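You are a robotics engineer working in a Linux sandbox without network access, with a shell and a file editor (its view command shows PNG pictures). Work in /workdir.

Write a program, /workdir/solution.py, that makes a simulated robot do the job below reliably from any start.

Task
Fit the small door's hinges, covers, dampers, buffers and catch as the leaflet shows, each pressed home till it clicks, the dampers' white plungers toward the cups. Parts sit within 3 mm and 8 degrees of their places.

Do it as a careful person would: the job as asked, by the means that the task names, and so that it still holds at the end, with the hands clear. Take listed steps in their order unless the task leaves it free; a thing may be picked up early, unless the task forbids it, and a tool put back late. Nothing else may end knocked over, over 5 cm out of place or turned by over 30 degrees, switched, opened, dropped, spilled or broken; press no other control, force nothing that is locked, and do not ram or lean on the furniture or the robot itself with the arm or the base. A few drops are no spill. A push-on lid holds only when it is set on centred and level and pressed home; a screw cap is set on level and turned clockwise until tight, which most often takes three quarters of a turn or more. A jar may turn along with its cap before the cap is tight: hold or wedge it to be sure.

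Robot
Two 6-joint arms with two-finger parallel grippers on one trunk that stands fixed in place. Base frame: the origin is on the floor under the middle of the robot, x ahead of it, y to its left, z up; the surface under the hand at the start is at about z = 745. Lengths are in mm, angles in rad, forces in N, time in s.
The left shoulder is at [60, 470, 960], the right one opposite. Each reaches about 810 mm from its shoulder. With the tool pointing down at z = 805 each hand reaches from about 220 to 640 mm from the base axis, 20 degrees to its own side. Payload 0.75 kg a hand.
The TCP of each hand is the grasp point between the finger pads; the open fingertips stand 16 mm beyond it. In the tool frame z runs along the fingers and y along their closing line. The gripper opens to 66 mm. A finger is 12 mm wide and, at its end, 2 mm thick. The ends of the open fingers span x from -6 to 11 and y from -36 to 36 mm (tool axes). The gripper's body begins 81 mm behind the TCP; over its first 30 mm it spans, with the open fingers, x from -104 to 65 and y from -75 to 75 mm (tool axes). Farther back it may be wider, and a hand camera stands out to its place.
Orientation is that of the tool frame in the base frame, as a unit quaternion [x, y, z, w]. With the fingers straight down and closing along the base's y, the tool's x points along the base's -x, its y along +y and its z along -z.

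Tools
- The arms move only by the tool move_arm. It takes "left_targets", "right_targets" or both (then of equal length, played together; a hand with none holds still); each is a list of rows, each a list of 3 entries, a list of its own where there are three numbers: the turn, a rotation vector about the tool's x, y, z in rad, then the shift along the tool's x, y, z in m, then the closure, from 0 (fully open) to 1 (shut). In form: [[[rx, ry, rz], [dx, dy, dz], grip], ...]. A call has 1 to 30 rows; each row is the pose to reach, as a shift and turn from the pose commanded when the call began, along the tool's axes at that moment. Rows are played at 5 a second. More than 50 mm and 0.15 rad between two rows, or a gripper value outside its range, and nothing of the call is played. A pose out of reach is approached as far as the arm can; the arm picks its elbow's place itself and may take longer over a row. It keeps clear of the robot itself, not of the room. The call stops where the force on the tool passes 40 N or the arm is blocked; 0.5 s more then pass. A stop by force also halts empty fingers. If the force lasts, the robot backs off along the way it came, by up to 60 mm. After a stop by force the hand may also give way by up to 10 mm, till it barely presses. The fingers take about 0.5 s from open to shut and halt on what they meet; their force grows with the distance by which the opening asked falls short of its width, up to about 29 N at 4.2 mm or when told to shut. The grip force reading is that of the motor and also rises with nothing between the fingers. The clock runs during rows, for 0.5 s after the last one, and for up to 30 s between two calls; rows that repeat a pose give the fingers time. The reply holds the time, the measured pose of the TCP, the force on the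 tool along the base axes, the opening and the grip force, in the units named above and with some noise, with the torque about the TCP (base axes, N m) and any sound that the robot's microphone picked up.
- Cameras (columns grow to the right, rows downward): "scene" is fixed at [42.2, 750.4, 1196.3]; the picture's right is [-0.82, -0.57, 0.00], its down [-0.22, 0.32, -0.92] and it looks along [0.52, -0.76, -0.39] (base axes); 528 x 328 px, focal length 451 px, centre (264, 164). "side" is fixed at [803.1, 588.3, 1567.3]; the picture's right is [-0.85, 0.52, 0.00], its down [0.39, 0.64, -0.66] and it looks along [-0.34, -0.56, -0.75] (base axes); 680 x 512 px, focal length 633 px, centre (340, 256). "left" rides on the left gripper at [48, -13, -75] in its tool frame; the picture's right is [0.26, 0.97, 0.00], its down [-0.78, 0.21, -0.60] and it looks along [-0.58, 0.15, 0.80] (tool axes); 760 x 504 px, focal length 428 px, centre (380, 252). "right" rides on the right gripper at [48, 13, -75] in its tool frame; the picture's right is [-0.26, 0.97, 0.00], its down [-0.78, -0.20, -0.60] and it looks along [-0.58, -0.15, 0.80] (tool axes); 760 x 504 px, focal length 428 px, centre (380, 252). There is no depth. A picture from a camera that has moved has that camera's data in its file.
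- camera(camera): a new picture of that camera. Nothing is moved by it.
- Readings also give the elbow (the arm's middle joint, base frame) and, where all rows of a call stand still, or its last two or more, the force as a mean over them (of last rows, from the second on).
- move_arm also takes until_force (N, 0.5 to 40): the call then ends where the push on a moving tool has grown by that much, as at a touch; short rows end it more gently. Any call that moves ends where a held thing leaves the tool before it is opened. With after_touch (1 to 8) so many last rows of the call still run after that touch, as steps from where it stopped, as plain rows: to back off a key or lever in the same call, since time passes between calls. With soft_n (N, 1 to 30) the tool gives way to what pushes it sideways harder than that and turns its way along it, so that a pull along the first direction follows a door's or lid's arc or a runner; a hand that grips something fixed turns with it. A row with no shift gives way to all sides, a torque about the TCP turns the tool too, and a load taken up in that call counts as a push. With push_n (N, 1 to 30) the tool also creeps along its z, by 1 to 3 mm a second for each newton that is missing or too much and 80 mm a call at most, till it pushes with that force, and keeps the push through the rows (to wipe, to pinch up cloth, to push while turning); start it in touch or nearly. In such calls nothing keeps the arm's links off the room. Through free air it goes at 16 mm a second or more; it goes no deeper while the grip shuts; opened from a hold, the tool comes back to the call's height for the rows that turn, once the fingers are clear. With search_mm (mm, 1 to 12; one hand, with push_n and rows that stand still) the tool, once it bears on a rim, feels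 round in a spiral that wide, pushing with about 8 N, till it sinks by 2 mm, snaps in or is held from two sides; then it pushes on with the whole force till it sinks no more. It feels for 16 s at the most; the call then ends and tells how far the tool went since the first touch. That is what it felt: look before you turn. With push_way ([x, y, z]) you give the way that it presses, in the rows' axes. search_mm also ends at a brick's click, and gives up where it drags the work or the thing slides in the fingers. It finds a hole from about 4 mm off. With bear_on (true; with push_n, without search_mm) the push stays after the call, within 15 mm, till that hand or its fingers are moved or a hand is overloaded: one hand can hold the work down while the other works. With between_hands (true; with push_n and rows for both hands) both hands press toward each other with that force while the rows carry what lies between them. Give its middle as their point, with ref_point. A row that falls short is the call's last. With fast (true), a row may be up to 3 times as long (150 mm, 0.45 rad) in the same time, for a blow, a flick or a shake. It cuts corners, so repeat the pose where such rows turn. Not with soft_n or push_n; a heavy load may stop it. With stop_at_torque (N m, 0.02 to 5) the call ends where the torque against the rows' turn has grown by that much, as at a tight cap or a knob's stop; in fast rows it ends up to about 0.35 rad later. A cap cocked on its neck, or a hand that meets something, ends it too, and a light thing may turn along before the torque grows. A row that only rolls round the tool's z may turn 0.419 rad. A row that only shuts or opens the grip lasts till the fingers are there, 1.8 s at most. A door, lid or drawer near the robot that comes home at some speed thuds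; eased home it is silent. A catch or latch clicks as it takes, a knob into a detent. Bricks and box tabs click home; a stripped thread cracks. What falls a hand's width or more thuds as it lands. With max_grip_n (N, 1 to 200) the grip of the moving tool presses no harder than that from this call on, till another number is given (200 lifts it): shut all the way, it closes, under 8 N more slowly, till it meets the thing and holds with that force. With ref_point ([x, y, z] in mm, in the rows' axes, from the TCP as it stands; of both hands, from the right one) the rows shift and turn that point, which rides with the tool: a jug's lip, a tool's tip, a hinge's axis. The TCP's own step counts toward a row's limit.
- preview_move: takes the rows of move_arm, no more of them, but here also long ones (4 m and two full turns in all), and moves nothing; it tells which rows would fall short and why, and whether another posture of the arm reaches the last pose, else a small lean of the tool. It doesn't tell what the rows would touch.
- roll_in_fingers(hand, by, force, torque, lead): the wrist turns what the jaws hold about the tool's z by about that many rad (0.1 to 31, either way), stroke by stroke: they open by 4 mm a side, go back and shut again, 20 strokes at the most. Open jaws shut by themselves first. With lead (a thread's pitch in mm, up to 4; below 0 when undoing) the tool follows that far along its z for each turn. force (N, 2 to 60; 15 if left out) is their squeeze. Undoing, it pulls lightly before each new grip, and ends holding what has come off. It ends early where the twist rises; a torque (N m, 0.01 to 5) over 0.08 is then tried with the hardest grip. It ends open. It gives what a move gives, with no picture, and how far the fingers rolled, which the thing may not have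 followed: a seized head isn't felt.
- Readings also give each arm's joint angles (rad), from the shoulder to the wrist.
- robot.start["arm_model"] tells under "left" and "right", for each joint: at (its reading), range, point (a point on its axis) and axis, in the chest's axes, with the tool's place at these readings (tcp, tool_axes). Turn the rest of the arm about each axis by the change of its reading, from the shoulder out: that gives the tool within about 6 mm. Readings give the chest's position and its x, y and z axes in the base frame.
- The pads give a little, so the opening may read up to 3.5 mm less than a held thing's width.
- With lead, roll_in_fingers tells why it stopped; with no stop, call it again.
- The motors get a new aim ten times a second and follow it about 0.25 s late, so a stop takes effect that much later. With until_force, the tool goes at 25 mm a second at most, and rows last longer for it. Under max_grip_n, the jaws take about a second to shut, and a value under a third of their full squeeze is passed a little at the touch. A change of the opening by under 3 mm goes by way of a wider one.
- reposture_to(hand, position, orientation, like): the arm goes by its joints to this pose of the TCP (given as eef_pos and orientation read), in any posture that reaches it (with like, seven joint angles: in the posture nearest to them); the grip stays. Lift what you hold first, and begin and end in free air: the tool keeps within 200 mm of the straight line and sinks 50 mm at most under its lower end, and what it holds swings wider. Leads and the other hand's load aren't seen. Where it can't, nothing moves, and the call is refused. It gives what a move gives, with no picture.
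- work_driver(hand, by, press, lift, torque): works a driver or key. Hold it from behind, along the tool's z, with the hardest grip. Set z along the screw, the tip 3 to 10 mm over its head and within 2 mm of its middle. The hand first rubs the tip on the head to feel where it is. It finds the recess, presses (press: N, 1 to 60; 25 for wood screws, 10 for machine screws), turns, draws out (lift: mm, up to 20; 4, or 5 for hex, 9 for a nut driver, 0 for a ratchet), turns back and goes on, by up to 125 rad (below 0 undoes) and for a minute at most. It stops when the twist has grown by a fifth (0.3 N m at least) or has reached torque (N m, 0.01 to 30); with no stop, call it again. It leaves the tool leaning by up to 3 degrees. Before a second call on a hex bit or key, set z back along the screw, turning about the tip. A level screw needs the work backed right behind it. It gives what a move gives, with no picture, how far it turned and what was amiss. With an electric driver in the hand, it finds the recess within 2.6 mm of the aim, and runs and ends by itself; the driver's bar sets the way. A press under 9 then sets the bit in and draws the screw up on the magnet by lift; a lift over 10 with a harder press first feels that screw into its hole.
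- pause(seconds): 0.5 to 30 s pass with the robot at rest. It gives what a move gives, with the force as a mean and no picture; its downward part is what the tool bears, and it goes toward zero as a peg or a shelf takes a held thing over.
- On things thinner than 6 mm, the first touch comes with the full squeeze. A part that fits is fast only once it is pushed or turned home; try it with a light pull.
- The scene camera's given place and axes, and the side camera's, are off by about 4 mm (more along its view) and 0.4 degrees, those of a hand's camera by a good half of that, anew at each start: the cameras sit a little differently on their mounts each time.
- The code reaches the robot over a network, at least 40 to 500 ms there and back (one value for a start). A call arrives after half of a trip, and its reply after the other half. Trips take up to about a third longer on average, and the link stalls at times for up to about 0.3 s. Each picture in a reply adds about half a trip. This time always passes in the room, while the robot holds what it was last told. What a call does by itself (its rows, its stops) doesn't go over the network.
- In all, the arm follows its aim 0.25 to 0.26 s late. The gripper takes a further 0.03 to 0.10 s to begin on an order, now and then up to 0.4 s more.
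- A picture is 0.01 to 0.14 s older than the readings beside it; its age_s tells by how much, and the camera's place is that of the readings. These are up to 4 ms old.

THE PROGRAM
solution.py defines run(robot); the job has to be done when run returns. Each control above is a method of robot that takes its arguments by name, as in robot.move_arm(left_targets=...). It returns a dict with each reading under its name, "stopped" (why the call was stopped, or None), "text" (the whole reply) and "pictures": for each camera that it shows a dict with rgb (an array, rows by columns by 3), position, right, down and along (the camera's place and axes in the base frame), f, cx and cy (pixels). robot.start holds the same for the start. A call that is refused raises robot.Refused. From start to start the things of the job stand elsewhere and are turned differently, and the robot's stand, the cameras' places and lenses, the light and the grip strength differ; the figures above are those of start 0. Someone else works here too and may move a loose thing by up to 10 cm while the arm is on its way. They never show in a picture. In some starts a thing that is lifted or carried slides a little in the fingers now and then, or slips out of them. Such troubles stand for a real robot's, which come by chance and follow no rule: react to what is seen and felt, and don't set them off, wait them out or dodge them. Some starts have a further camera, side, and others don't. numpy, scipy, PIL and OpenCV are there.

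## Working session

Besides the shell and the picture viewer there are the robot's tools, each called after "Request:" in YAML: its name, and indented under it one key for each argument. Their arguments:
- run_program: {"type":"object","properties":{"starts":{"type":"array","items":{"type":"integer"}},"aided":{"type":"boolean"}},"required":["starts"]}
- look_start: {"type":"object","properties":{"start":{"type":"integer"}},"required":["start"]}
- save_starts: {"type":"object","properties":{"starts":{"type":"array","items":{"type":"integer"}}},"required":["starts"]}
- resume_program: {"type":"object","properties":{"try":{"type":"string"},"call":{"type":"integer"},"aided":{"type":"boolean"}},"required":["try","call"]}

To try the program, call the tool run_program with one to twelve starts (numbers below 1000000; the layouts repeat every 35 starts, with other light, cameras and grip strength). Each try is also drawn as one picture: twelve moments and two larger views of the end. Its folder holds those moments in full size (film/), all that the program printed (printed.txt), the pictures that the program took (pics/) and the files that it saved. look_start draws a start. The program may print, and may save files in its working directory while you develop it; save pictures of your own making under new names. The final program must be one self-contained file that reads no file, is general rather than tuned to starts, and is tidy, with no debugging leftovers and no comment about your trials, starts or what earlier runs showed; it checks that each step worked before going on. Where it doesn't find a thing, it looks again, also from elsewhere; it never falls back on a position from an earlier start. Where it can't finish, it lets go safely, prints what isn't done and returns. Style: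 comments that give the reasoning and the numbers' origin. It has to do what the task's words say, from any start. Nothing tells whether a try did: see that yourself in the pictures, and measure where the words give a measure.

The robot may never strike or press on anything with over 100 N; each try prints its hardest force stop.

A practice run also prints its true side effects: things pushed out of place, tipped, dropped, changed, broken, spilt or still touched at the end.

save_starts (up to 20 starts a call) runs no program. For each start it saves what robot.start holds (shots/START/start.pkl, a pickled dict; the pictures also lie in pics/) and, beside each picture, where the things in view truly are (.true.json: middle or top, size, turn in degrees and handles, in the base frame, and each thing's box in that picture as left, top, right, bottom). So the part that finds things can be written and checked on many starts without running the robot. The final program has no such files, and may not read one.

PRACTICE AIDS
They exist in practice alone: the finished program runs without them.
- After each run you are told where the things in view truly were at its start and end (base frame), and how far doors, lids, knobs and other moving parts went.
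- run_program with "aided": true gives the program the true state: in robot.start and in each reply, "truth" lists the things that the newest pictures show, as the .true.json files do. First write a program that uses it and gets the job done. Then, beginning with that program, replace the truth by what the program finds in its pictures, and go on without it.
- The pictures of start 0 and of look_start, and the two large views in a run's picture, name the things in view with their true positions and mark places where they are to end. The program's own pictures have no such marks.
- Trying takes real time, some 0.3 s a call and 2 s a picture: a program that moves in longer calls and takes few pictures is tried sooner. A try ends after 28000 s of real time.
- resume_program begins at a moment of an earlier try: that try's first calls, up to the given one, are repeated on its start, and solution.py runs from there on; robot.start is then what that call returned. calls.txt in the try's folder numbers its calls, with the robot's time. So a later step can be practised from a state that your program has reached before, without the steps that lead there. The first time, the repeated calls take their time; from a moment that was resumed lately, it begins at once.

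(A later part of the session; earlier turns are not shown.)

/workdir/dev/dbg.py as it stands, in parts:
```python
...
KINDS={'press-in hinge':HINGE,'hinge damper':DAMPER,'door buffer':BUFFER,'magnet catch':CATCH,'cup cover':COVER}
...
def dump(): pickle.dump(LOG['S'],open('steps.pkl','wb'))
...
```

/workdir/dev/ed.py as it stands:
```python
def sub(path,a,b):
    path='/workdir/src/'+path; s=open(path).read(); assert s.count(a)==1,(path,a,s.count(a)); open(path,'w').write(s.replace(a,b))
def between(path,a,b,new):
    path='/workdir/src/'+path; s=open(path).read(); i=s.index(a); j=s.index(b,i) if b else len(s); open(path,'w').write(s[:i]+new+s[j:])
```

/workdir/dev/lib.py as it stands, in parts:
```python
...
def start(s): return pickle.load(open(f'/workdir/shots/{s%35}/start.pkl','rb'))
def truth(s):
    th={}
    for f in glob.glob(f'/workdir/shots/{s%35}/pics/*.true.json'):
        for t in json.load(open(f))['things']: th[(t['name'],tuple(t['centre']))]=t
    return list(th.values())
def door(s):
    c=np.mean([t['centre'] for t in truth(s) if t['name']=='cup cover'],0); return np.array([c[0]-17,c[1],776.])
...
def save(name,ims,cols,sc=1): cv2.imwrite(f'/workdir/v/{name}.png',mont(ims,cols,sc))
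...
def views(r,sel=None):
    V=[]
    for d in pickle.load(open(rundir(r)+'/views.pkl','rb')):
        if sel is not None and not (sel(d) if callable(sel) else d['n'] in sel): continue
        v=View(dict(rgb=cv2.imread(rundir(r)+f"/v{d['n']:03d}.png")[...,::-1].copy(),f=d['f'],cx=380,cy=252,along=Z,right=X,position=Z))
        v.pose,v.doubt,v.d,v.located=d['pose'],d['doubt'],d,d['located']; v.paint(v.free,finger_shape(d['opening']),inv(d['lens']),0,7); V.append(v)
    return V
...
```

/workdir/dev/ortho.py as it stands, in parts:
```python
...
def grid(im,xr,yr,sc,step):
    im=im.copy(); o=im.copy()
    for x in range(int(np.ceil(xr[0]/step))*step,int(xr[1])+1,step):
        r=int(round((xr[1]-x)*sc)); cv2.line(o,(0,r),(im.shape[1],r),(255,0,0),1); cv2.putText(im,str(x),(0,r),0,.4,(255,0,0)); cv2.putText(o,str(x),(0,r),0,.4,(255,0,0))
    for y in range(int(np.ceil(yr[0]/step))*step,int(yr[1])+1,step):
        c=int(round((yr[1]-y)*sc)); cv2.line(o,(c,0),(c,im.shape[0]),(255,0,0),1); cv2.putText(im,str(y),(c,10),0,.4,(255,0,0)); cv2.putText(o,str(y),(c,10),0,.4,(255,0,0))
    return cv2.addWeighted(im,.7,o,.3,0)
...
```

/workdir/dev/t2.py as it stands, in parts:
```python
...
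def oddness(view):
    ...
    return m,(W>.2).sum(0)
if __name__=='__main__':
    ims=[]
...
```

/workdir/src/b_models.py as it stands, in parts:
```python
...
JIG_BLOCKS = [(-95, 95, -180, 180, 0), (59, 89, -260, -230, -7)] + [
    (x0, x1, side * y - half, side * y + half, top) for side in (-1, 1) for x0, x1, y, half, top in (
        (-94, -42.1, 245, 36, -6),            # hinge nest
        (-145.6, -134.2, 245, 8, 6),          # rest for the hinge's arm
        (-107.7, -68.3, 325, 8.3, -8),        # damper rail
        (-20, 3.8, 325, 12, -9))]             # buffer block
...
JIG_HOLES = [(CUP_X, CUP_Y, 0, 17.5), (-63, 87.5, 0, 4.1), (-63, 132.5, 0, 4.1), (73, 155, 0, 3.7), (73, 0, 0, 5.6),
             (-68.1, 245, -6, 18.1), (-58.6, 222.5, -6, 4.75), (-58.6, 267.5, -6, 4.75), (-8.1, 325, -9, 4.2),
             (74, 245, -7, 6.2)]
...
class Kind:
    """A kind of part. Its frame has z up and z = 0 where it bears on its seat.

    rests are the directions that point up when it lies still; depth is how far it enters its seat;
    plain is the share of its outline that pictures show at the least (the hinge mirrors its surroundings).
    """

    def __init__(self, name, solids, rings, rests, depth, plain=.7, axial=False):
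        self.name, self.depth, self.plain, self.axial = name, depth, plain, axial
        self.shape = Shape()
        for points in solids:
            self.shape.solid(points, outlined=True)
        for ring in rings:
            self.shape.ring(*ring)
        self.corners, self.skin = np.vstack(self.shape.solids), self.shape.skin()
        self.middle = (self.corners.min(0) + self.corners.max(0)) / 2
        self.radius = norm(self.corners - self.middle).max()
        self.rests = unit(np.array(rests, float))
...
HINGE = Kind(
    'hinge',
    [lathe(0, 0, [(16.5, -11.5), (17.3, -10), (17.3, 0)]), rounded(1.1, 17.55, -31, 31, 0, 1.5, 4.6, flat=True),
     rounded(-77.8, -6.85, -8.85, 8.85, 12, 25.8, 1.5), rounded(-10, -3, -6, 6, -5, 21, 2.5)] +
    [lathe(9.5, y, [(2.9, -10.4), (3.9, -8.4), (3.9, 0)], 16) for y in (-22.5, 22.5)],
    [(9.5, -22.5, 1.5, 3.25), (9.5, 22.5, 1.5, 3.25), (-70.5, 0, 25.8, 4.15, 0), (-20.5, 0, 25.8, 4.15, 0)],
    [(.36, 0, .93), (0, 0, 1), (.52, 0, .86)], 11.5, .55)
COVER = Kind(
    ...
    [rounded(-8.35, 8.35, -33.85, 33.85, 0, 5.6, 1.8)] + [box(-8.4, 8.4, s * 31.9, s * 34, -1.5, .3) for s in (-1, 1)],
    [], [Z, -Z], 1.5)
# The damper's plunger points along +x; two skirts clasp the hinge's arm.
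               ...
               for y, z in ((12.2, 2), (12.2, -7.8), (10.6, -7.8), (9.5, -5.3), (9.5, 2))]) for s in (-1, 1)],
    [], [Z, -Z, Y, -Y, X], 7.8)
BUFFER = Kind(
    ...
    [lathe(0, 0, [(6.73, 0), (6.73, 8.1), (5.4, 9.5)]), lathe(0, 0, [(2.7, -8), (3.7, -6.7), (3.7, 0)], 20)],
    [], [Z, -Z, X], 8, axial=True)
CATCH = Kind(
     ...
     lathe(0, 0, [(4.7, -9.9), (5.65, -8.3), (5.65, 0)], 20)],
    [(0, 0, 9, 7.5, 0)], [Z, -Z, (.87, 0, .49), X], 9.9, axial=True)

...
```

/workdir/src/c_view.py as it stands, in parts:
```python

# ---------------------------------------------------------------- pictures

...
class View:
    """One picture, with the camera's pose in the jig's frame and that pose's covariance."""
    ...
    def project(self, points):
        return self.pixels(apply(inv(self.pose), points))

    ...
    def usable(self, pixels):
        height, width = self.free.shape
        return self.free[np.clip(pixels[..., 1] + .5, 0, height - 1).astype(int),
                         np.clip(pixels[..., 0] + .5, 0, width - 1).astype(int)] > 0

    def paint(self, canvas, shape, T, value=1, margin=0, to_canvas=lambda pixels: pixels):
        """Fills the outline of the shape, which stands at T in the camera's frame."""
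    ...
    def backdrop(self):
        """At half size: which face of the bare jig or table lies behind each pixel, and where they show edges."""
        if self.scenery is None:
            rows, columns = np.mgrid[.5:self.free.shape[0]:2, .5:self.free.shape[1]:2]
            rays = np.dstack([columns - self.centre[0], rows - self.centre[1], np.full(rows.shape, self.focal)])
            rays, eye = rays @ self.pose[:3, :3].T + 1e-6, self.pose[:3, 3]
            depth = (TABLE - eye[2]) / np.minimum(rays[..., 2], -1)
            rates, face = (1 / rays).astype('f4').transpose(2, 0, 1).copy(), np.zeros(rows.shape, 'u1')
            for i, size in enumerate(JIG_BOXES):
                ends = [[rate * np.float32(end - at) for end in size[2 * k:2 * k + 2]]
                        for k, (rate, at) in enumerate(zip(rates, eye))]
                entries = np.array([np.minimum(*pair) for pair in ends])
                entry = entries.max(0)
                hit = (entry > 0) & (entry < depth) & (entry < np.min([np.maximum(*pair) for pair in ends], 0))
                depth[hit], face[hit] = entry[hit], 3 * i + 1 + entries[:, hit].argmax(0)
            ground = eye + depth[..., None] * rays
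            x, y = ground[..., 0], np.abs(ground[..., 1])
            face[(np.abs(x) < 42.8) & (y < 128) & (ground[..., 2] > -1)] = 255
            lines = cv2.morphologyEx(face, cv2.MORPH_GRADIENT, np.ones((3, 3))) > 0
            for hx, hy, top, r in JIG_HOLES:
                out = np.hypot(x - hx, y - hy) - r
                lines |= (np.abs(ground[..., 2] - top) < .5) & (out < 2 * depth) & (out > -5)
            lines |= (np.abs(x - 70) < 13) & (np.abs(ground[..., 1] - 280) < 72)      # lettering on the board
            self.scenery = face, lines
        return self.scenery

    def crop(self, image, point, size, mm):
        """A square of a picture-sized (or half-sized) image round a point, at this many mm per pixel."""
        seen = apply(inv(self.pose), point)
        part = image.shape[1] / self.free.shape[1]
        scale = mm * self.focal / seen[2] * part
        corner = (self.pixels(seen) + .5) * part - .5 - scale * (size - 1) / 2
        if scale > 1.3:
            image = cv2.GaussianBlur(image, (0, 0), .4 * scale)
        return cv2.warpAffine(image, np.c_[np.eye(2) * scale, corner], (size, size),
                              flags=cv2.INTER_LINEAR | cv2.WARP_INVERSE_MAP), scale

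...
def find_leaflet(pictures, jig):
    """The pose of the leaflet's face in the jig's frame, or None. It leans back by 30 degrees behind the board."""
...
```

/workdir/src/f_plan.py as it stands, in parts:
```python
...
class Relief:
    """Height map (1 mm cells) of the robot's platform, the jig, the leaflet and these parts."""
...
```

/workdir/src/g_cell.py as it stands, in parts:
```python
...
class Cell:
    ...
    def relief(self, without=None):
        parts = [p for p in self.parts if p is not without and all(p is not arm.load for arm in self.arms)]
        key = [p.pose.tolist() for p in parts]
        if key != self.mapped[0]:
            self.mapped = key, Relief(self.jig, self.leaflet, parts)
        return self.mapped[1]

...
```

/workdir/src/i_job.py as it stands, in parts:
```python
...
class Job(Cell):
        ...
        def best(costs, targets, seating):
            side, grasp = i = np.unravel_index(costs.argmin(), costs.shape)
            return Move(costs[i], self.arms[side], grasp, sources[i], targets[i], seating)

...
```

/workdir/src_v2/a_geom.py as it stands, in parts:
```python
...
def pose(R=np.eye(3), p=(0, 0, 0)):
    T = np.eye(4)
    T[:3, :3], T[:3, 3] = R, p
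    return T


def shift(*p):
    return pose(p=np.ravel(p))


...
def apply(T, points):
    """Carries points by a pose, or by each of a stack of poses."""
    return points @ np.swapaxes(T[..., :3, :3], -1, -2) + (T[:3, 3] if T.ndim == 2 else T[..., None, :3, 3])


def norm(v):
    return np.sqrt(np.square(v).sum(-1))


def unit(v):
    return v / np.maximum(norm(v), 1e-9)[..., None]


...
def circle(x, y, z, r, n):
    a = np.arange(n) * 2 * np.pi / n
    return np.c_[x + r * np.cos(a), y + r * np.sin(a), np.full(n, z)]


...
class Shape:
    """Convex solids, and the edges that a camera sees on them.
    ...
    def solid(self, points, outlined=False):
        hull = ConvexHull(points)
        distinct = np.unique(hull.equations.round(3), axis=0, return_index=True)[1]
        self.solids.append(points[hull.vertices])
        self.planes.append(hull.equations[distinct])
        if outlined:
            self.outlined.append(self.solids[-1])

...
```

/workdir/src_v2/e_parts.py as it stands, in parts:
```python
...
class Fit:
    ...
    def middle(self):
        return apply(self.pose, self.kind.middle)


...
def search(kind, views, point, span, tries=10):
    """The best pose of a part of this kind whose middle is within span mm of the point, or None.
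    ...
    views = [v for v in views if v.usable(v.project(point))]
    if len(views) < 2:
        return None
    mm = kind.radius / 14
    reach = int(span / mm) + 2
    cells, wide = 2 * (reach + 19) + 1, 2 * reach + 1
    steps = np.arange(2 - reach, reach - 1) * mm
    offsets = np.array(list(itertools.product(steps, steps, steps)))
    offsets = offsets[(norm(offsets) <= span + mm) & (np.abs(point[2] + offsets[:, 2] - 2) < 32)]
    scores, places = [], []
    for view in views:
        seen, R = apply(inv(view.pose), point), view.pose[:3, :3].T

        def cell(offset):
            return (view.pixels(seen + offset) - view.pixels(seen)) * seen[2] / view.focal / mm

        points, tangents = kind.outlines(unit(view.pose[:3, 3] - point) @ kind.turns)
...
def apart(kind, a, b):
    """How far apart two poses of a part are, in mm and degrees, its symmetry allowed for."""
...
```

View /workdir/v/a.png

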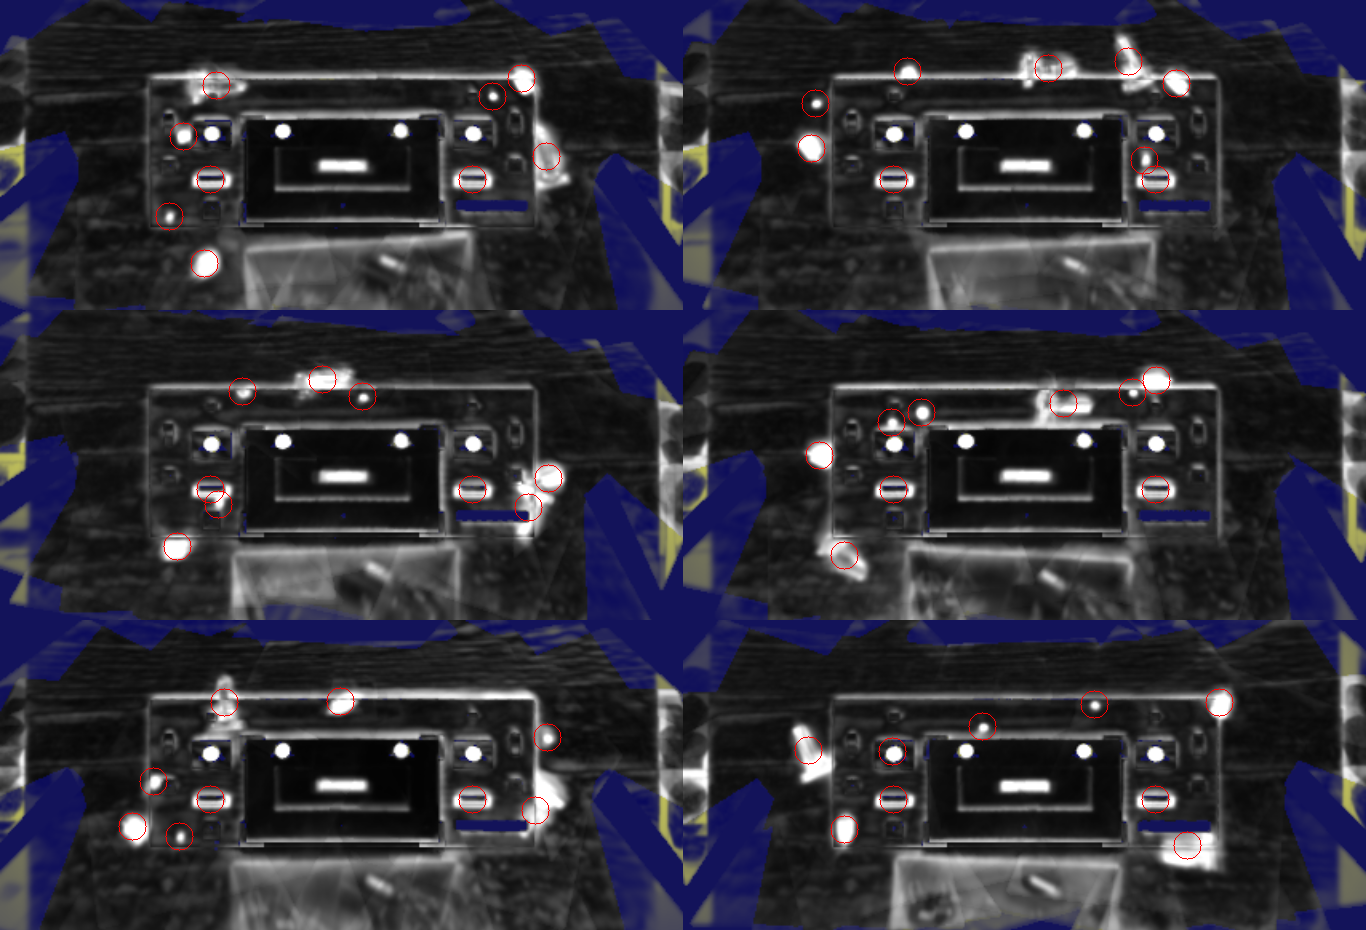

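```bash
cd /workdir/dev; cp -r ../src ../src_v3; python3 - <<'E'
from ed import *
sub('c_view.py','''    def crop(self, image, point, size, mm):''','''    def oddness(self):
        """At half size: how far each pixel's colour is from that of the face behind it, and where that can be told.

        Shadows change the brightness by up to a third, but the hue by less than a tenth.
        """
        face, lines = self.backdrop()
        colour = np.log(cv2.resize(self.image, face.shape[::-1], interpolation=cv2.INTER_AREA) + 15)
        plain = ~lines & (cv2.resize(self.free.astype('f4'), face.shape[::-1]) > .99)
        for k in np.unique(face[plain]):
            colour[face == k] -= np.median(colour[plain & (face == k)], 0)
        colour[~plain] = 0
        colour -= (cv2.medianBlur(np.clip(colour * 100 + 128, 0, 255).astype('u1'), 41) - 128.) / 100
        grey = colour.mean(2)
        return np.minimum(np.hypot(norm(colour - grey[..., None]) / .1, grey / .35), 2) * plain, plain

    def crop(self, image, point, size, mm):''')
sub('e_parts.py','''(np.abs(point[2] + offsets[:, 2] - 2) < 32)]''','''(point[2] + offsets[:, 2] > TABLE)]''')
open('/workdir/src/e_parts.py','a').write('''

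class Survey:
    """Finds parts in pictures of the whole table: first by their odd colour, then by their outline."""

    CELL = 3.

    def __init__(self, views, relief, leaflet):
        self.views = views
        # The table is 1200 mm wide, with the jig in its middle.
        x, y = np.mgrid[-330:270:self.CELL, -570:571:self.CELL]
        self.grid = np.dstack([x, y, 0 * x])
        self.grid[..., 2] = 7 - relief.gap(self.grid[:, :, None], 0)
        card = Shape()
        card.solid(np.r_[box(0, 0, -210, 210, 0, 312), box(180, 180, -210, 210, 104, 104)])
        for view in views:
            view.paint(view.free, card, inv(view.pose) @ leaflet, 0, 3)
        self.maps = [np.dstack(view.oddness()).astype('f4') for view in views]

    def explain(self, kind, T):
        """Takes a known part, with the rim of its shadow, out of the pictures."""
        for view, maps in zip(self.views, self.maps):
            view.paint(view.free, kind.shape, inv(view.pose) @ T, 0, 2)
            view.paint(maps, kind.shape, inv(view.pose) @ T, (0, 0), 2, lambda pixels: pixels / 2)

    def pooled(self):
        """The oddness at each place of the table; a geometric mean, so that the views have to agree."""
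        total, weights = np.log(.3) * .4, .4
        for view, maps in zip(self.views, self.maps):
            at = (view.project(self.grid) / 2 - .25).astype('f4')
            odd, seen = cv2.remap(cv2.GaussianBlur(maps, (0, 0), 1.5), at, None, cv2.INTER_LINEAR).transpose(2, 0, 1)
            weight = seen * (seen > .3) * (360 / norm(self.grid - view.pose[:3, 3])) ** 2
            total, weights = total + weight * np.log(odd / np.maximum(seen, .3) + .2), weights + weight
        return (np.exp(total / weights) - .2) * (self.grid[..., 2] < 20)

    def nearest(self, point):
        """The four views that show this point best."""
        def seen(view):
            around = view.usable(view.project(point + circle(0, 0, 0, 14, 8))).mean()
            return view.usable(view.project(point)) * around / norm(view.pose[:3, 3] - point)
        return [view for view in sorted(self.views, key=seen)[-4:] if seen(view)]

    def fill(self, fit):
        """The mean oddness inside a fitted part's outline."""
        sums = 0
        for view, maps in zip(self.views, self.maps):
            inside = np.zeros(maps.shape[:2], 'u1')
            view.paint(inside, fit.kind.shape, inv(view.pose) @ fit.pose, to_canvas=lambda pixels: pixels / 2)
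            sums = sums + maps[inside > 0].sum(0)
        return sums[0] / (sums[1] + 10)

    def find(self, kind):
        """Fits of this kind of part at the blobs of about its size."""
        size = .3 * kind.radius / self.CELL
        blobs = cv2.GaussianBlur(self.pooled(), (0, 0), size)
        blobs -= .5 * cv2.GaussianBlur(blobs, (0, 0), 2 * size)
        fits = []
        for _ in range(14):
            peak = np.unravel_index(blobs.argmax(), blobs.shape)
            point, strength = self.grid[peak], blobs[peak]
            if strength < .2:
                break
            blobs[norm(self.grid[..., :2] - point[:2]) < .7 * kind.radius + 4] = 0
            fit = search(kind, self.nearest(point), point, .5 * kind.radius + 6)
            if fit:
                fit.strength = strength
                fits.append(fit)
        return fits
''')
E
cat > t3.py <<'E'
from dbg import *
SETS=[(20,s) for s in (0,2,3,4,5,6,7,8,12,19,28,34)]+[(8,s) for s in(1,2,3,4,6,9,11,17,20,23,25,28)]+[(18,29),(18,7),(18,19)]
def setup(r):
    s=r[1]; V=views(r,lambda d:d['label']=='survey'); P=start(s)['pictures']; J=shift(door(s)); L=find_leaflet(P,J)
    TR=[(KINDS[t['name']],np.array(t['centre'])-door(s)) for t in truth(s) if t['name'] in KINDS]
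    return V,J,L,TR
if __name__=='__main__':
  for r in SETS[int(sys.argv[1]):int(sys.argv[2])]:
    V,J,L,TR=setup(r); S=Survey(V,Relief(J,L,[]),L); print('##',r,len(V))
    for kind in (HINGE,COVER,DAMPER,CATCH,BUFFER):
        t=time.time(); F=S.find(kind); out=[]; good=[]
        for f in F:
            d,k=min((norm(p-f.middle),k.name) for k,p in TR); ok=k==kind.name and d<(8 if kind is HINGE else 5)
            out.append((r,kind.name,ok,d,k,f.strength,f.share,f.merit,f.total.sum(),S.fill(f),f.pose))
            if ok: good.append(f)
        for f in good: S.explain(kind,f.pose)
        print(kind.name,round(time.time()-t,1),len(F),' '.join('%s%.2f/%.2f/%.1f'%('*' if o[2] else o[4][:2] if o[3]<25 else '',o[5],o[6],o[9]) for o in out if o[2] or o[6]>.5),flush=True)
        pickle.dump(out,open(f'/tmp/det_{r[0]}_{r[1]}_{kind.name}.pkl','wb'))
E
export OMP_NUM_THREADS=1; (timeout 500 python3 t3.py 0 3 > /tmp/a1 2>&1 &  timeout 500 python3 t3.py 3 6 > /tmp/a2 2>&1; wait); cat /tmp/a1 /tmp/a2
```

```text
## (20, 0) 12
hinge 12.0 14 *0.59/0.76/1.1 *0.55/0.75/1.1 0.52/0.53/1.2 *0.51/0.76/1.1 *0.43/0.80/1.1
cover 9.7 14 da0.91/0.59/1.5 0.74/0.67/0.5 0.72/0.84/1.8 0.67/0.69/1.8 0.64/0.64/0.6 *0.58/0.89/1.4 *0.55/0.89/1.2 *0.53/0.89/1.4 *0.49/0.88/1.2 da0.45/0.60/1.5
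damper 10.6 14 *1.07/0.80/1.9 *0.91/0.90/1.7 0.80/0.51/0.5 *0.69/0.84/1.9 *0.64/0.90/1.7 *0.56/0.90/1.7 da0.51/0.64/1.8
catch 7.8 14 *1.04/0.82/1.8 0.97/0.52/1.8 bu0.78/0.52/1.0
buffer 7.7 13 bu0.94/0.77/1.4 0.91/0.57/1.6 0.88/0.52/1.7 0.82/0.53/1.6
## (20, 2) 12
hinge 10.1 14 *0.70/0.73/1.3 *0.62/0.78/1.2 0.52/0.55/1.2 *0.52/0.79/1.2 *0.47/0.73/1.3
cover 8.7 14 da1.03/0.52/1.3 0.74/0.58/0.9 0.71/0.85/1.9 0.70/0.72/0.1 0.67/0.84/1.9 *0.57/0.89/1.2 *0.53/0.87/1.3 *0.51/0.87/1.3 *0.49/0.88/1.3 co0.45/0.56/0.9
damper 9.5 14 *1.06/0.76/1.8 *1.04/0.75/1.9 0.80/0.53/0.5 da0.58/0.62/1.8 *0.56/0.75/1.9 da0.53/0.65/1.8
catch 7.1 14 *0.95/0.91/1.8 0.90/0.51/1.5 bu0.89/0.51/1.0 *0.83/0.91/1.8
buffer 7.4 14 bu0.92/0.80/1.5 0.89/0.52/1.9 *0.89/0.82/1.5
## (20, 3) 12
hinge 9.8 14 *0.65/0.61/1.6 *0.59/0.74/1.6 *0.59/0.73/1.1 *0.46/0.69/1.1 0.42/0.50/1.2
cover 7.9 14 0.74/0.51/0.3 0.73/0.85/1.9 0.73/0.51/0.6 0.69/0.81/1.9 0.69/0.77/0.3 *0.56/0.86/1.3 *0.56/0.88/1.3 *0.52/0.86/1.3 *0.49/0.88/1.3
damper 9.0 14 *1.02/0.84/1.9 da0.91/0.52/1.8 *0.90/0.61/1.8 0.83/0.54/0.3 da0.76/0.69/1.8 0.73/0.52/1.5 *0.57/0.72/1.8 da0.54/0.51/1.7
catch 6.7 14 *0.99/0.87/1.6
buffer 7.0 13 *0.99/0.78/1.7 *0.92/0.90/1.5 0.88/0.53/1.9 0.85/0.60/1.9
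## (20, 4) 12
hinge 12.2 14 *0.81/0.79/1.5 *0.66/0.77/1.3 *0.60/0.74/1.5 0.54/0.51/1.2 *0.50/0.74/1.3
cover 9.1 14 0.75/0.53/0.9 0.73/0.83/1.9 0.69/0.74/0.1 0.69/0.82/1.9 *0.55/0.88/1.2 *0.53/0.85/1.3 *0.52/0.85/1.3 *0.48/0.87/1.2 0.48/0.75/1.8
damper 10.3 14 *1.09/0.86/1.8 *1.05/0.73/1.9 da0.66/0.58/1.8 *0.66/0.73/1.9 *0.63/0.88/1.8
catch 8.3 14 *0.92/0.92/1.4 0.87/0.53/1.5 bu0.84/0.51/1.0
buffer 7.9 13 *0.92/0.94/1.5 0.87/0.65/1.9 bu0.86/0.78/1.5
## (20, 5) 12
hinge 10.2 14 *0.70/0.72/1.3 *0.70/0.69/1.7 0.56/0.51/1.2 *0.52/0.66/1.7
cover 8.5 14 da0.93/0.52/1.6 0.82/0.58/0.9 0.74/0.68/1.8 0.71/0.70/0.1 *0.70/0.89/1.3 0.69/0.66/1.8 da0.62/0.55/1.7 *0.53/0.83/1.3 *0.52/0.83/1.3
damper 9.5 14 *0.95/0.63/1.6 *0.93/0.75/1.8 *0.75/0.61/1.6 *0.71/0.74/1.8 bu0.60/0.55/0.7
catch 7.2 14 bu0.91/0.55/1.1
buffer 7.4 14 *0.93/0.83/1.5 *0.88/0.87/1.5
## (20, 6) 12
hinge 10.0 14 *0.61/0.65/1.3 *0.61/0.77/1.4 *0.58/0.75/1.4 *0.52/0.75/1.3
cover 8.1 14 0.81/0.55/1.0 0.74/0.85/1.9 0.71/0.78/1.9 0.69/0.69/0.2 bu0.56/0.51/1.0 bu0.55/0.58/1.1 *0.54/0.84/1.2 *0.54/0.84/1.3
damper 8.9 14 *1.05/0.69/1.9 *1.04/0.75/1.8 *0.79/0.75/1.8 da0.65/0.65/1.7 *0.61/0.48/1.8
catch 6.8 14 *1.02/0.88/1.8
buffer 7.2 13 bu0.91/0.68/1.6 bu0.90/0.66/1.5 0.88/0.56/1.8 0.87/0.53/1.9
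```

```bash
cd /workdir/dev; cat > t4.py <<'E'
from dbg import *
from t3 import SETS
def colour(kind,T,V):
    out=[]
    for v in V:
        face,lines=v.backdrop(); col=np.log(cv2.resize(v.image,face.shape[::-1],interpolation=cv2.INTER_AREA)+15)
        free=cv2.resize(v.free.astype('f4'),face.shape[::-1])>.99
        ins=np.zeros(face.shape,'u1'); v.paint(ins,kind.shape,inv(v.pose)@T,to_canvas=lambda p:p/2); ins=(cv2.erode(ins,np.ones((2,2)))>0)&free
        b=3*len(JIG_BLOCKS)+3; near=free&~lines&(face==b)
        if ins.sum()<8 or near.sum()<300: continue
        out.append(col[ins]-np.median(col[near],0))
    if not out: return None
    o=np.concatenate(out); return np.c_[o[:,0]-o[:,1],o[:,2]-o[:,1],o[:,1]]
R={}
for r in SETS[:12]:
    A=views(r,lambda d:d['n']<130); V=[v for v in A if v.d['label']=='survey']
    # poses after a close look: the first view that follows three with the same label
    seen=[]
    for v in A:
        for k,T in v.d['parts']:
            kind={x.name:x for x in KINDS.values()}[k]
            p=apply(T,kind.middle)
            TR=[np.array(t['centre'])-door(r[1]) for t in truth(r[1]) if KINDS.get(t['name']) is kind]
            d=[norm(q-p) for q in TR]
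            if min(d)<4: seen=[s for s in seen if norm(s[2]-p)>8]+[(kind,T,p)]
    for kind,T,p in seen:
        c=colour(kind,T,V)
        if c is not None: R.setdefault(kind.name,[]).append(np.r_[np.median(c,0),r[1]])
for k,v in R.items():
    v=np.array(v); print(k,len(v),'mean',v.mean(0)[:3],'min',v.min(0)[:3],'max',v.max(0)[:3])
print(np.array(R['catch']))
E
OMP_NUM_THREADS=1 python3 t4.py; cat > t1.py <<'E'
from dbg import *
ims=[]
for s,k in ((5,CATCH),(0,BUFFER),(28,CATCH),(4,CATCH)):
    V=views((20,s),lambda d:d['label']=='survey'); p=[np.array(t['centre'])-door(s) for t in truth(s) if KINDS.get(t['name']) is k]; p=min(p,key=lambda p:p[1])
    W=sorted([v for v in V if v.usable(v.project(p))],key=lambda v:norm(v.pose[:3,3]-p))[:6]
    ims+=[crop(v,p,30,200) for v in W]+[np.zeros((200,200,3),'u1')]*(6-len(W))
save('a',ims,6)
E
python3 t1.py
```

```text
hinge 24 mean [-0.08  0.09  0.11] min [-0.17  0.02 -0.11] max [-0.04  0.19  0.39]
cover 24 mean [-0.14  0.22 -0.31] min [-0.15  0.2  -0.37] max [-0.13  0.23 -0.17]
damper 23 mean [-0.14  0.2   0.24] min [-0.15  0.14 -0.17] max [-0.11  0.22  0.36]
buffer 22 mean [ 0.16 -0.05 -0.32] min [ 0.13 -0.08 -0.52] max [ 0.18  0.   -0.19]
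catch 11 mean [ 0.01 -0.16 -0.19] min [-0.04 -0.31 -0.33] max [ 0.07 -0.05  0.18]
[[ 0.07 -0.31 -0.21  0.  ]
 [ 0.01 -0.13 -0.33  2.  ]
 [-0.04 -0.05 -0.17  3.  ]
 [ 0.04 -0.28  0.18  4.  ]
 [-0.03 -0.05 -0.19  5.  ]
 [ 0.05 -0.16 -0.3   6.  ]
 [-0.   -0.13 -0.19  7.  ]
 [-0.02 -0.15 -0.15  8.  ]
 [ 0.03 -0.18 -0.25 12.  ]
 [-0.01 -0.16 -0.33 19.  ]
 [-0.04 -0.13 -0.13 34.  ]]
```

View /workdir/v/a.png

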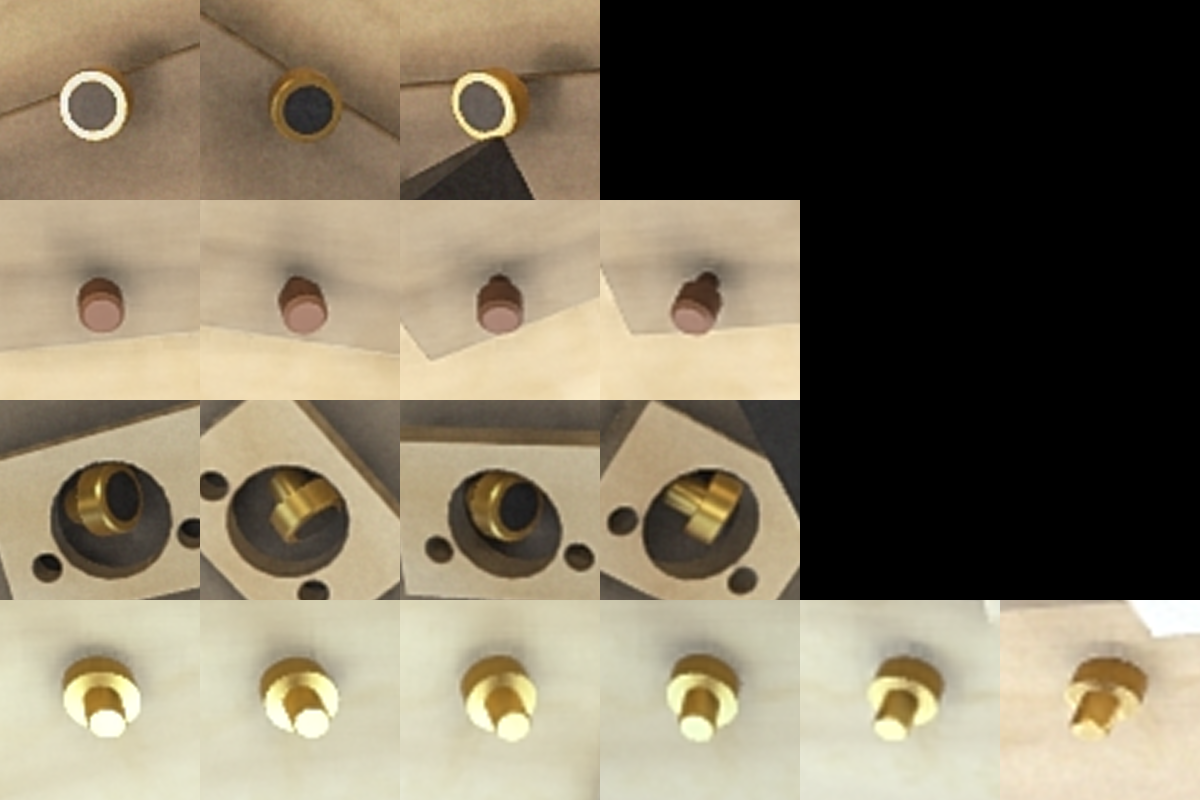

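```bash
cd /workdir/dev; python3 - <<'E'
from ed import *
between('c_view.py','    def oddness(self):','    def crop(self','''    def tints(self):
        """At half size: each pixel's tint against the board, against its own backdrop, and where that can be told.

        A tint is three logarithms, of red over green, blue over green and green, so no camera's colour cast shows in it.
        """
        face, lines = self.backdrop()
        tint = np.log(cv2.resize(self.image, face.shape[::-1], interpolation=cv2.INTER_AREA) + 15)
        tint = tint @ np.array([[1, 0, 0], [-1, -1, 1], [0, 1, 0]], 'f4')
        plain = ~lines & (cv2.resize(self.free.astype('f4'), face.shape[::-1]) > .99)
        usual = np.zeros((256, 3), 'f4')
        for k in np.unique(face[plain]):
            usual[k] = np.median(tint[plain & (face == k)], 0)
        odd = (tint - usual[face]) * plain[..., None]
        odd -= (cv2.medianBlur(np.clip(odd * 100 + 128, 0, 255).astype('u1'), 41) - 128.) / 100
        return tint - usual[3 * len(JIG_BLOCKS) + 3], odd, plain

''')
sub('c_view.py','''            lines = cv2.morphologyEx(face, cv2.MORPH_GRADIENT, np.ones((3, 3))) > 0
            for hx, hy, top, r in JIG_HOLES:
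                out = np.hypot(x - hx, y - hy) - r
                lines |= (np.abs(ground[..., 2] - top) < .5) & (out < 2 * depth) & (out > -5)
            lines |= (np.abs(x - 70) < 13) & (np.abs(ground[..., 1] - 280) < 72)      # lettering on the board
''','''            lines = cv2.morphologyEx(face, cv2.MORPH_GRADIENT, np.ones((3, 3))) > 0
            for i, (hx, hy, top, r) in enumerate(JIG_HOLES):
                out = np.where(np.abs(ground[..., 2] - top) < .5, np.hypot(x - hx, y - hy) - r, 99)
                lines |= (out < 2 * depth) & (out > (-2 if r > 9 else -r))
                face[out < 0] = 254 - i
            lines |= (np.abs(x - 70) < 13) & (np.abs(ground[..., 1] - 280) < 72)      # lettering on the board
''')
sub('b_models.py','''    plain is the share of its outline that pictures show at the least (the hinge mirrors its surroundings).
    """

    def __init__(self, name, solids, rings, rests, depth, plain=.7, axial=False):
        self.name, self.depth, self.plain, self.axial = name, depth, plain, axial
''','''    plain is the share of its outline that pictures show at the least (the hinge mirrors its surroundings);
    tint is its colour against the board's (see View.tints), and how much that varies.
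    """

    def __init__(self, name, solids, rings, rests, depth, tint, plain=.7, axial=False):
        self.name, self.depth, self.plain, self.axial = name, depth, plain, axial
        self.tint, self.tint_spread = np.array(tint)
''')
sub('b_models.py','(.52, 0, .86)], 11.5, .55)','(.52, 0, .86)], 11.5, [(-.09, .1, .13), (.06, .07, .2)], .55)')
sub('b_models.py','[], [Z, -Z], 1.5)','[], [Z, -Z], 1.5, [(-.14, .22, -.3), (.04, .05, .12)])')
sub('b_models.py','[], [Z, -Z, Y, -Y, X], 7.8)','[], [Z, -Z, Y, -Y, X], 7.8, [(-.14, .19, .18), (.04, .05, .18)])')
sub('b_models.py','[], [Z, -Z, X], 8, axial=True)','[], [Z, -Z, X], 8, [(.16, -.04, -.33), (.04, .05, .16)], axial=True)')
sub('b_models.py','X], 9.9, axial=True)','X], 9.9, [(.01, -.17, -.12), (.05, .11, .25)], axial=True)')
between('e_parts.py','        self.maps = [np.dstack','    def nearest','''        self.tints, self.odds, self.plains = zip(*(view.tints() for view in views))
        self.plains = [plain.astype('f4') for plain in self.plains]

    def explain(self, kind, T):
        """Takes a known part, with the rim of its shadow, out of the pictures."""
        for view, plain in zip(self.views, self.plains):
            view.paint(view.free, kind.shape, inv(view.pose) @ T, 0, 2)
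            view.paint(plain, kind.shape, inv(view.pose) @ T, 0, 2, lambda pixels: pixels / 2)

    def pooled(self, kind):
        """How much each place of the table looks like this kind; a geometric mean, so that the views have to agree."""
        total, weights = np.log(.3) * .4, .4
        for view, odd, plain in zip(self.views, self.odds, self.plains):
            # The hinge takes on any colour. Shadows change the brightness by a third, but hardly the hue.
            odd = norm(odd / [.1, .1, .35]) if kind is HINGE else odd[..., :2] @ unit(kind.tint[:2]) / .1
            maps = cv2.GaussianBlur(np.dstack([np.clip(odd, 0, 2) * plain, plain]).astype('f4'), (0, 0), 1.5)
            at = (view.project(self.grid) / 2 - .25).astype('f4')
            odd, seen = cv2.remap(maps, at, None, cv2.INTER_LINEAR).transpose(2, 0, 1)
            weight = seen * (seen > .3) * (360 / norm(self.grid - view.pose[:3, 3])) ** 2
            total, weights = total + weight * np.log(odd / np.maximum(seen, .3) + .2), weights + weight
        return (np.exp(total / weights) - .2) * (self.grid[..., 2] < 20)

''')
between('e_parts.py','    def fill(self, fit)','    def find(self','''    def off_colour(self, fit):
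        """By how many spreads the colour inside a fitted outline differs from its kind's."""
        tints = [fit.kind.tint[None]]
        for view, tint, plain in zip(self.views, self.tints, self.plains):
            inside = np.zeros(plain.shape, 'u1')
            view.paint(inside, fit.kind.shape, inv(view.pose) @ fit.pose, to_canvas=lambda pixels: pixels / 2)
            tints.append(tint[cv2.erode(inside, np.ones((2, 2))) * plain > 0])
        return norm((np.median(np.vstack(tints), 0) - fit.kind.tint) / fit.kind.tint_spread)

''')
sub('e_parts.py','self.pooled()','self.pooled(kind)')
E
sed -i 's/S.fill(f)/S.off_colour(f)/; s/if o\[2\] or o\[6\]>.5/if o[2] or o[6]>.45 and o[9]<4 or o[3]<20 and o[4]==kind.name/' t3.py
export OMP_NUM_THREADS=1; (timeout 500 python3 t3.py 0 4 > /tmp/a1 2>&1 &  timeout 500 python3 t3.py 4 8 > /tmp/a2 2>&1; wait); cat /tmp/a1 /tmp/a2
```

```text
## (20, 0) 12
hinge 12.7 14 *0.66/0.75/0.2 *0.65/0.79/0.8 *0.61/0.76/0.2 *0.54/0.78/0.8 co0.46/0.49/1.7 co0.37/0.49/1.8 0.32/0.49/0.4
cover 10.1 14 *0.51/0.89/1.2 *0.47/0.89/1.1 *0.44/0.89/1.2 *0.44/0.88/1.1
damper 10.4 14 *1.10/0.79/0.4 *0.88/0.90/1.4 0.81/0.51/1.5 0.75/0.46/2.4 *0.48/0.83/0.4 *0.46/0.91/1.4 0.42/0.49/1.5 *0.29/0.90/1.4 0.29/0.50/2.9 da0.28/0.62/0.3 0.27/0.47/3.4
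catch 6.7 11 *0.96/0.82/1.8 *0.44/0.82/1.8 0.42/0.46/2.0 *0.37/0.82/1.8 bu0.37/0.53/2.1 bu0.34/0.47/1.9 0.30/0.52/1.9
buffer 5.6 10 bu0.92/0.77/0.3 *0.78/0.92/1.1 0.25/0.46/3.7 *0.24/0.93/1.2
## (20, 2) 12
hinge 11.4 14 *0.71/0.78/1.1 *0.71/0.73/1.2 *0.63/0.79/1.1 *0.46/0.73/1.2 co0.44/0.46/1.7 co0.43/0.46/2.2
cover 9.2 14 *0.49/0.90/0.2 *0.48/0.87/1.1 *0.43/0.87/1.1 *0.40/0.88/0.2
damper 9.2 14 *1.08/0.76/0.5 *1.03/0.74/0.5 0.81/0.53/1.9 0.75/0.47/2.6 *0.47/0.75/0.5 *0.44/0.72/0.5 da0.41/0.65/0.4 0.41/0.55/1.9 0.39/0.53/1.9 *0.36/0.75/0.5 0.31/0.49/2.8
catch 4.3 8 0.47/0.48/1.8 *0.42/0.91/1.0 *0.34/0.94/1.0 bu0.24/0.50/2.4 *0.23/0.91/1.0
buffer 4.9 9 *0.84/0.82/0.8 *0.78/0.98/0.6 *0.34/0.82/0.8
## (20, 3) 12
hinge 10.9 14 *0.66/0.61/1.4 *0.60/0.73/1.2 *0.59/0.70/1.4 0.53/0.48/2.0 *0.50/0.67/1.2 co0.42/0.45/1.9 co0.40/0.47/2.0
cover 7.1 13 *0.49/0.90/0.3 *0.49/0.86/0.4 *0.44/0.83/0.5 *0.42/0.88/0.3
damper 7.5 13 *1.07/0.84/0.5 *1.02/0.71/0.6 0.84/0.54/1.9 *0.55/0.63/0.6 da0.47/0.69/0.5 da0.36/0.60/0.6 *0.34/0.81/0.5
catch 4.6 9 bu0.34/0.48/1.7 *0.31/0.88/1.4 0.30/0.54/1.6 da0.21/0.53/1.5 *0.21/0.87/1.5
buffer 7.2 14 *0.93/0.91/0.5 *0.85/0.78/1.4 ca0.24/0.55/3.8
## (20, 4) 12
hinge 10.6 14 *0.87/0.79/0.5 *0.66/0.77/0.2 *0.59/0.73/0.5 *0.57/0.74/0.2 0.37/0.49/2.2 hi0.34/0.44/0.5
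cover 8.5 14 *0.48/0.88/0.3 *0.47/0.87/0.6 *0.43/0.85/1.0 *0.41/0.87/0.3
damper 7.1 11 *1.11/0.86/0.4 *1.08/0.73/0.5 0.81/0.48/3.8 0.77/0.50/1.7 0.73/0.48/1.3 *0.51/0.88/0.4 da0.47/0.52/0.5 *0.46/0.73/0.5 0.39/0.48/1.7 da0.36/0.73/0.4
catch 4.1 8 *0.95/0.92/1.7 *0.33/0.91/1.6 bu0.33/0.48/2.1 *0.32/0.92/1.6 0.29/0.50/1.9 *0.21/0.92/1.7
buffer 2.7 5 *0.90/0.94/0.4 bu0.78/0.78/0.5
## (20, 5) 12
hinge 13.2 14 *0.72/0.72/1.7 *0.68/0.69/2.1 hi0.58/0.45/1.8 co0.55/0.46/1.9 *0.49/0.69/2.1 hi0.46/0.37/2.9 *0.39/0.56/2.0
cover 10.2 13 da0.97/0.54/1.5 *0.49/0.89/0.1 *0.49/0.83/0.7 *0.45/0.83/0.7 *0.43/0.88/0.1 da0.35/0.56/1.3
damper 11.0 14 *1.03/0.63/1.9 *0.95/0.74/0.9 *0.57/0.63/1.9 *0.48/0.75/0.9 *0.41/0.75/0.9 da0.31/0.66/0.8 da0.31/0.56/1.9 da0.24/0.56/1.9 da0.24/0.62/0.9
catch 6.3 11 0.37/0.49/1.4 *0.31/0.91/1.5 bu0.26/0.55/2.4 *0.22/0.90/1.4
buffer 6.1 11 *0.87/0.84/0.6 *0.85/0.87/0.6 *0.26/0.83/0.6
## (20, 6) 12
hinge 11.8 14 *0.64/0.77/0.6 *0.63/0.65/1.4 *0.59/0.75/0.7 *0.52/0.76/1.3 0.36/0.46/3.3
cover 9.4 14 *0.48/0.84/1.4 *0.45/0.84/0.4 *0.44/0.84/1.4 *0.40/0.84/0.4
damper 9.2 14 *1.07/0.75/0.4 *1.05/0.65/0.7 0.83/0.49/1.9 0.80/0.48/1.9 0.75/0.45/3.2 *0.57/0.69/0.6 *0.56/0.75/0.4 da0.43/0.66/0.4 0.40/0.48/1.9 da0.32/0.55/0.6
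catch 4.8 9 *0.52/0.88/1.0 *0.48/0.88/1.0 0.38/0.52/1.8 bu0.37/0.49/2.4 *0.22/0.87/1.0
buffer 3.3 6 bu0.94/0.68/0.7 bu0.89/0.66/0.3
## (20, 7) 12
hinge 11.0 14 *0.66/0.78/1.0 *0.61/0.72/1.3 *0.55/0.58/1.0 *0.51/0.74/1.3 co0.43/0.48/2.2 0.43/0.51/3.0 co0.42/0.45/1.9
cover 7.5 13 *0.49/0.86/0.4 *0.49/0.88/0.3 *0.44/0.85/0.4 *0.42/0.87/0.3
damper 7.6 13 *1.03/0.65/0.6 *0.97/0.79/0.3 0.85/0.48/1.9 0.79/0.46/1.7 *0.47/0.69/0.6 da0.39/0.56/0.5 *0.32/0.79/0.3 da0.27/0.71/0.3
catch 4.2 8 *0.57/0.91/0.8 *0.38/0.90/0.8 *0.36/0.91/0.8
buffer 3.8 7 bu0.70/0.79/0.5 *0.66/0.92/0.6
## (20, 8) 12
hinge 11.0 14 *0.92/0.72/1.9 *0.70/0.72/1.9 *0.60/0.72/1.3 *0.47/0.73/1.2
cover 8.4 14 *0.53/0.90/1.2 *0.50/0.87/1.0 *0.44/0.87/1.0 *0.43/0.86/1.2
damper 9.0 14 *1.03/0.73/0.4 *0.92/0.75/1.1 0.76/0.53/1.1 0.71/0.51/1.1 0.69/0.50/1.4 da0.46/0.66/0.9 *0.42/0.70/1.1 da0.41/0.63/0.3 *0.40/0.77/0.4 *0.29/0.75/1.1
catch 6.3 12 *0.64/0.86/0.6 0.36/0.55/2.0 bu0.35/0.50/1.7 *0.33/0.87/0.7 *0.25/0.75/0.8
buffer 7.6 14 *0.91/0.92/0.3 *0.76/0.89/0.8
```

```bash
cd /workdir/dev; python3 - <<'E'
from ed import *
between('e_parts.py','    def find(self, kind):',None,'''    def find(self, kind, count):
        """The poses of up to so many parts of this kind, from the blobs of about its size."""
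        size = .3 * kind.radius / self.CELL
        blobs = cv2.GaussianBlur(self.pooled(kind), (0, 0), size)
        blobs -= .5 * cv2.GaussianBlur(blobs, (0, 0), 2 * size)
        fits, found = [], []
        for _ in range(12):
            peak = np.unravel_index(blobs.argmax(), blobs.shape)
            if blobs[peak] < .15:
                break
            point = self.grid[peak]
            blobs[norm(self.grid[..., :2] - point[:2]) < .7 * kind.radius + 4] = 0
            fit = search(kind, self.nearest(point), point, .5 * kind.radius + 6)
            if fit:
                fits.append((fit.share - .08 * max(self.off_colour(fit) - 1.5, 0), fit))
        for score, fit in sorted(fits, key=lambda pair: -pair[0]):
            if len(found) < count and score > .3 + .35 * kind.plain and all(
                    apart(kind, fit.pose, other)[0] > min(kind.radius + 2, 25) for other in found):
                found.append(fit.pose)
                self.explain(kind, fit.pose)
        return found
''')
E
cat > t3.py <<'E'
from dbg import *
SETS=[(20,s) for s in (0,2,3,4,5,6,7,8,12,19,28,34)]+[(8,s) for s in(1,2,3,4,6,9,11,17,20,23,25,28)]+[(18,29),(18,7),(18,19)]
def setup(r):
    s=r[1]; V=views(r,lambda d:d['label']=='survey'); P=start(s)['pictures']; J=shift(door(s)); L=find_leaflet(P,J)
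    TR=[(KINDS[t['name']],np.array(t['centre'])-door(s)) for t in truth(s) if t['name'] in KINDS]
    return V,J,L,TR
if __name__=='__main__':
  for r in SETS[int(sys.argv[1]):int(sys.argv[2])]:
    V,J,L,TR=setup(r); S=Survey(V,Relief(J,L,[]),L); t=time.time(); out=[]; txt=''
    for kind,n in ((COVER,2),(DAMPER,2),(HINGE,2),(CATCH,1),(BUFFER,2)):
        F=S.find(kind,n); txt+=' '+kind.name[:3]
        for T in F:
            d=min([norm(p-apply(T,kind.middle)) for k,p in TR if k is kind]); txt+=' %.0f'%d; out.append((kind.name,T,d))
        txt+=' MISSING'*(n-len(F))
    print(r,len(V),round(time.time()-t),txt,flush=True); pickle.dump(out,open(f'/workdir/dev/poses_{r[0]}_{r[1]}.pkl','wb'))
E
export OMP_NUM_THREADS=1; (timeout 570 python3 t3.py 0 13 > /tmp/a1 2>&1 &  timeout 570 python3 t3.py 13 27 > /tmp/a2 2>&1; wait); cat /tmp/a1 /tmp/a2; python3 -c "
from lib import *
print([t for t in truth(1) if t['name'] in ('hinge damper','press-in hinge')][:3])"
```

```text
(20, 0) 12 39  cov 1 0 dam 1 1 hin 1 1 cat 0 buf 0 6
(20, 2) 12 34  cov 0 0 dam 1 0 hin 0 2 cat 1 buf 0 1
(20, 3) 12 36  cov 0 1 dam 1 1 hin 1 1 cat 1 buf 0 1
(20, 4) 12 37  cov 0 1 dam 1 1 hin 1 2 cat 1 buf 0 6
(20, 5) 12 41  cov 0 0 dam 1 2 hin 1 1 cat 1 buf 0 1
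(20, 6) 12 37  cov 0 0 dam 1 1 hin 1 1 cat 1 buf 7 7
(20, 7) 12 41  cov 0 1 dam 1 1 hin 2 1 cat 1 buf 0 6
(20, 8) 12 41  cov 0 0 dam 1 1 hin 1 1 cat 1 buf 0 0
(20, 12) 12 42  cov 0 0 dam 1 1 hin 1 1 cat 1 buf 0 0
(20, 19) 12 42  cov 0 0 dam 1 1 hin 2 1 cat 1 buf 0 6
(20, 28) 12 38  cov 1 MISSING dam 1 0 hin 1 1 cat 1 buf 0 0
(20, 34) 12 46  cov 0 0 dam 1 0 hin 2 1 cat 0 buf 0 0
(8, 1) 12 45  cov 0 0 dam 1 1 hin 2 1 cat 0 buf 0 6
(8, 2) 12 37  cov 0 0 dam 1 0 hin 0 2 cat 1 buf 0 1
(8, 3) 12 34  cov 0 1 dam 1 1 hin 1 1 cat 1 buf 1 6
(8, 4) 12 37  cov 0 0 dam 1 1 hin 1 2 cat 1 buf 0 7
(8, 6) 12 36  cov 0 0 dam 1 1 hin 1 1 cat 0 buf 0 7
(8, 9) 12 39  cov 0 1 dam 1 0 hin 1 2 cat 1 buf 7 6
(8, 11) 12 38  cov 0 0 dam 1 1 hin 2 1 cat 0 buf 0 MISSING
(8, 17) 12 41  cov 0 0 dam 1 1 hin 2 1 cat 1 buf 1 6
(8, 20) 12 43  cov 1 0 dam 1 1 hin 1 2 cat 0 buf 0 6
(8, 23) 12 42  cov 0 0 dam 1 1 hin 1 1 cat 1 buf 6 6
(8, 25) 12 41  cov 0 1 dam 1 1 hin 1 0 cat 1 buf 0 6
(8, 28) 12 39  cov 0 1 dam 1 0 hin 2 1 cat 1 buf 0 0
(18, 29) 12 43  cov 0 203 dam 1 1 hin 1 3 cat 0 buf 0 6
(18, 7) 12 43  cov 0 0 dam 1 1 hin 2 1 cat 1 buf 6 6
[{'name': 'press-in hinge', 'centre': [572.0, 416.0, 759.0], 'size': [62.0, 96.0, 40.0], 'yaw': -163.0, 'tilt': 21, 'foot_top_z': [723.0, 794.0], 'box': [456, 245, 516, 284]}, {'name': 'press-in hinge', 'centre': [378.0, -253.0, 767.0], 'size': [62.0, 96.0, 40.0], 'yaw': -161.0, 'tilt': 31, 'foot_top_z': [725.0, 808.0]}, {'name': 'hinge damper', 'centre': [369.0, 28.0, 767.0], 'size': [24.0, 52.0, 21.0], 'yaw': -87.0, 'tilt': 53, 'foot_top_z': [740.0, 794.0], 'box': [147, 0, 190, 22]}]
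```

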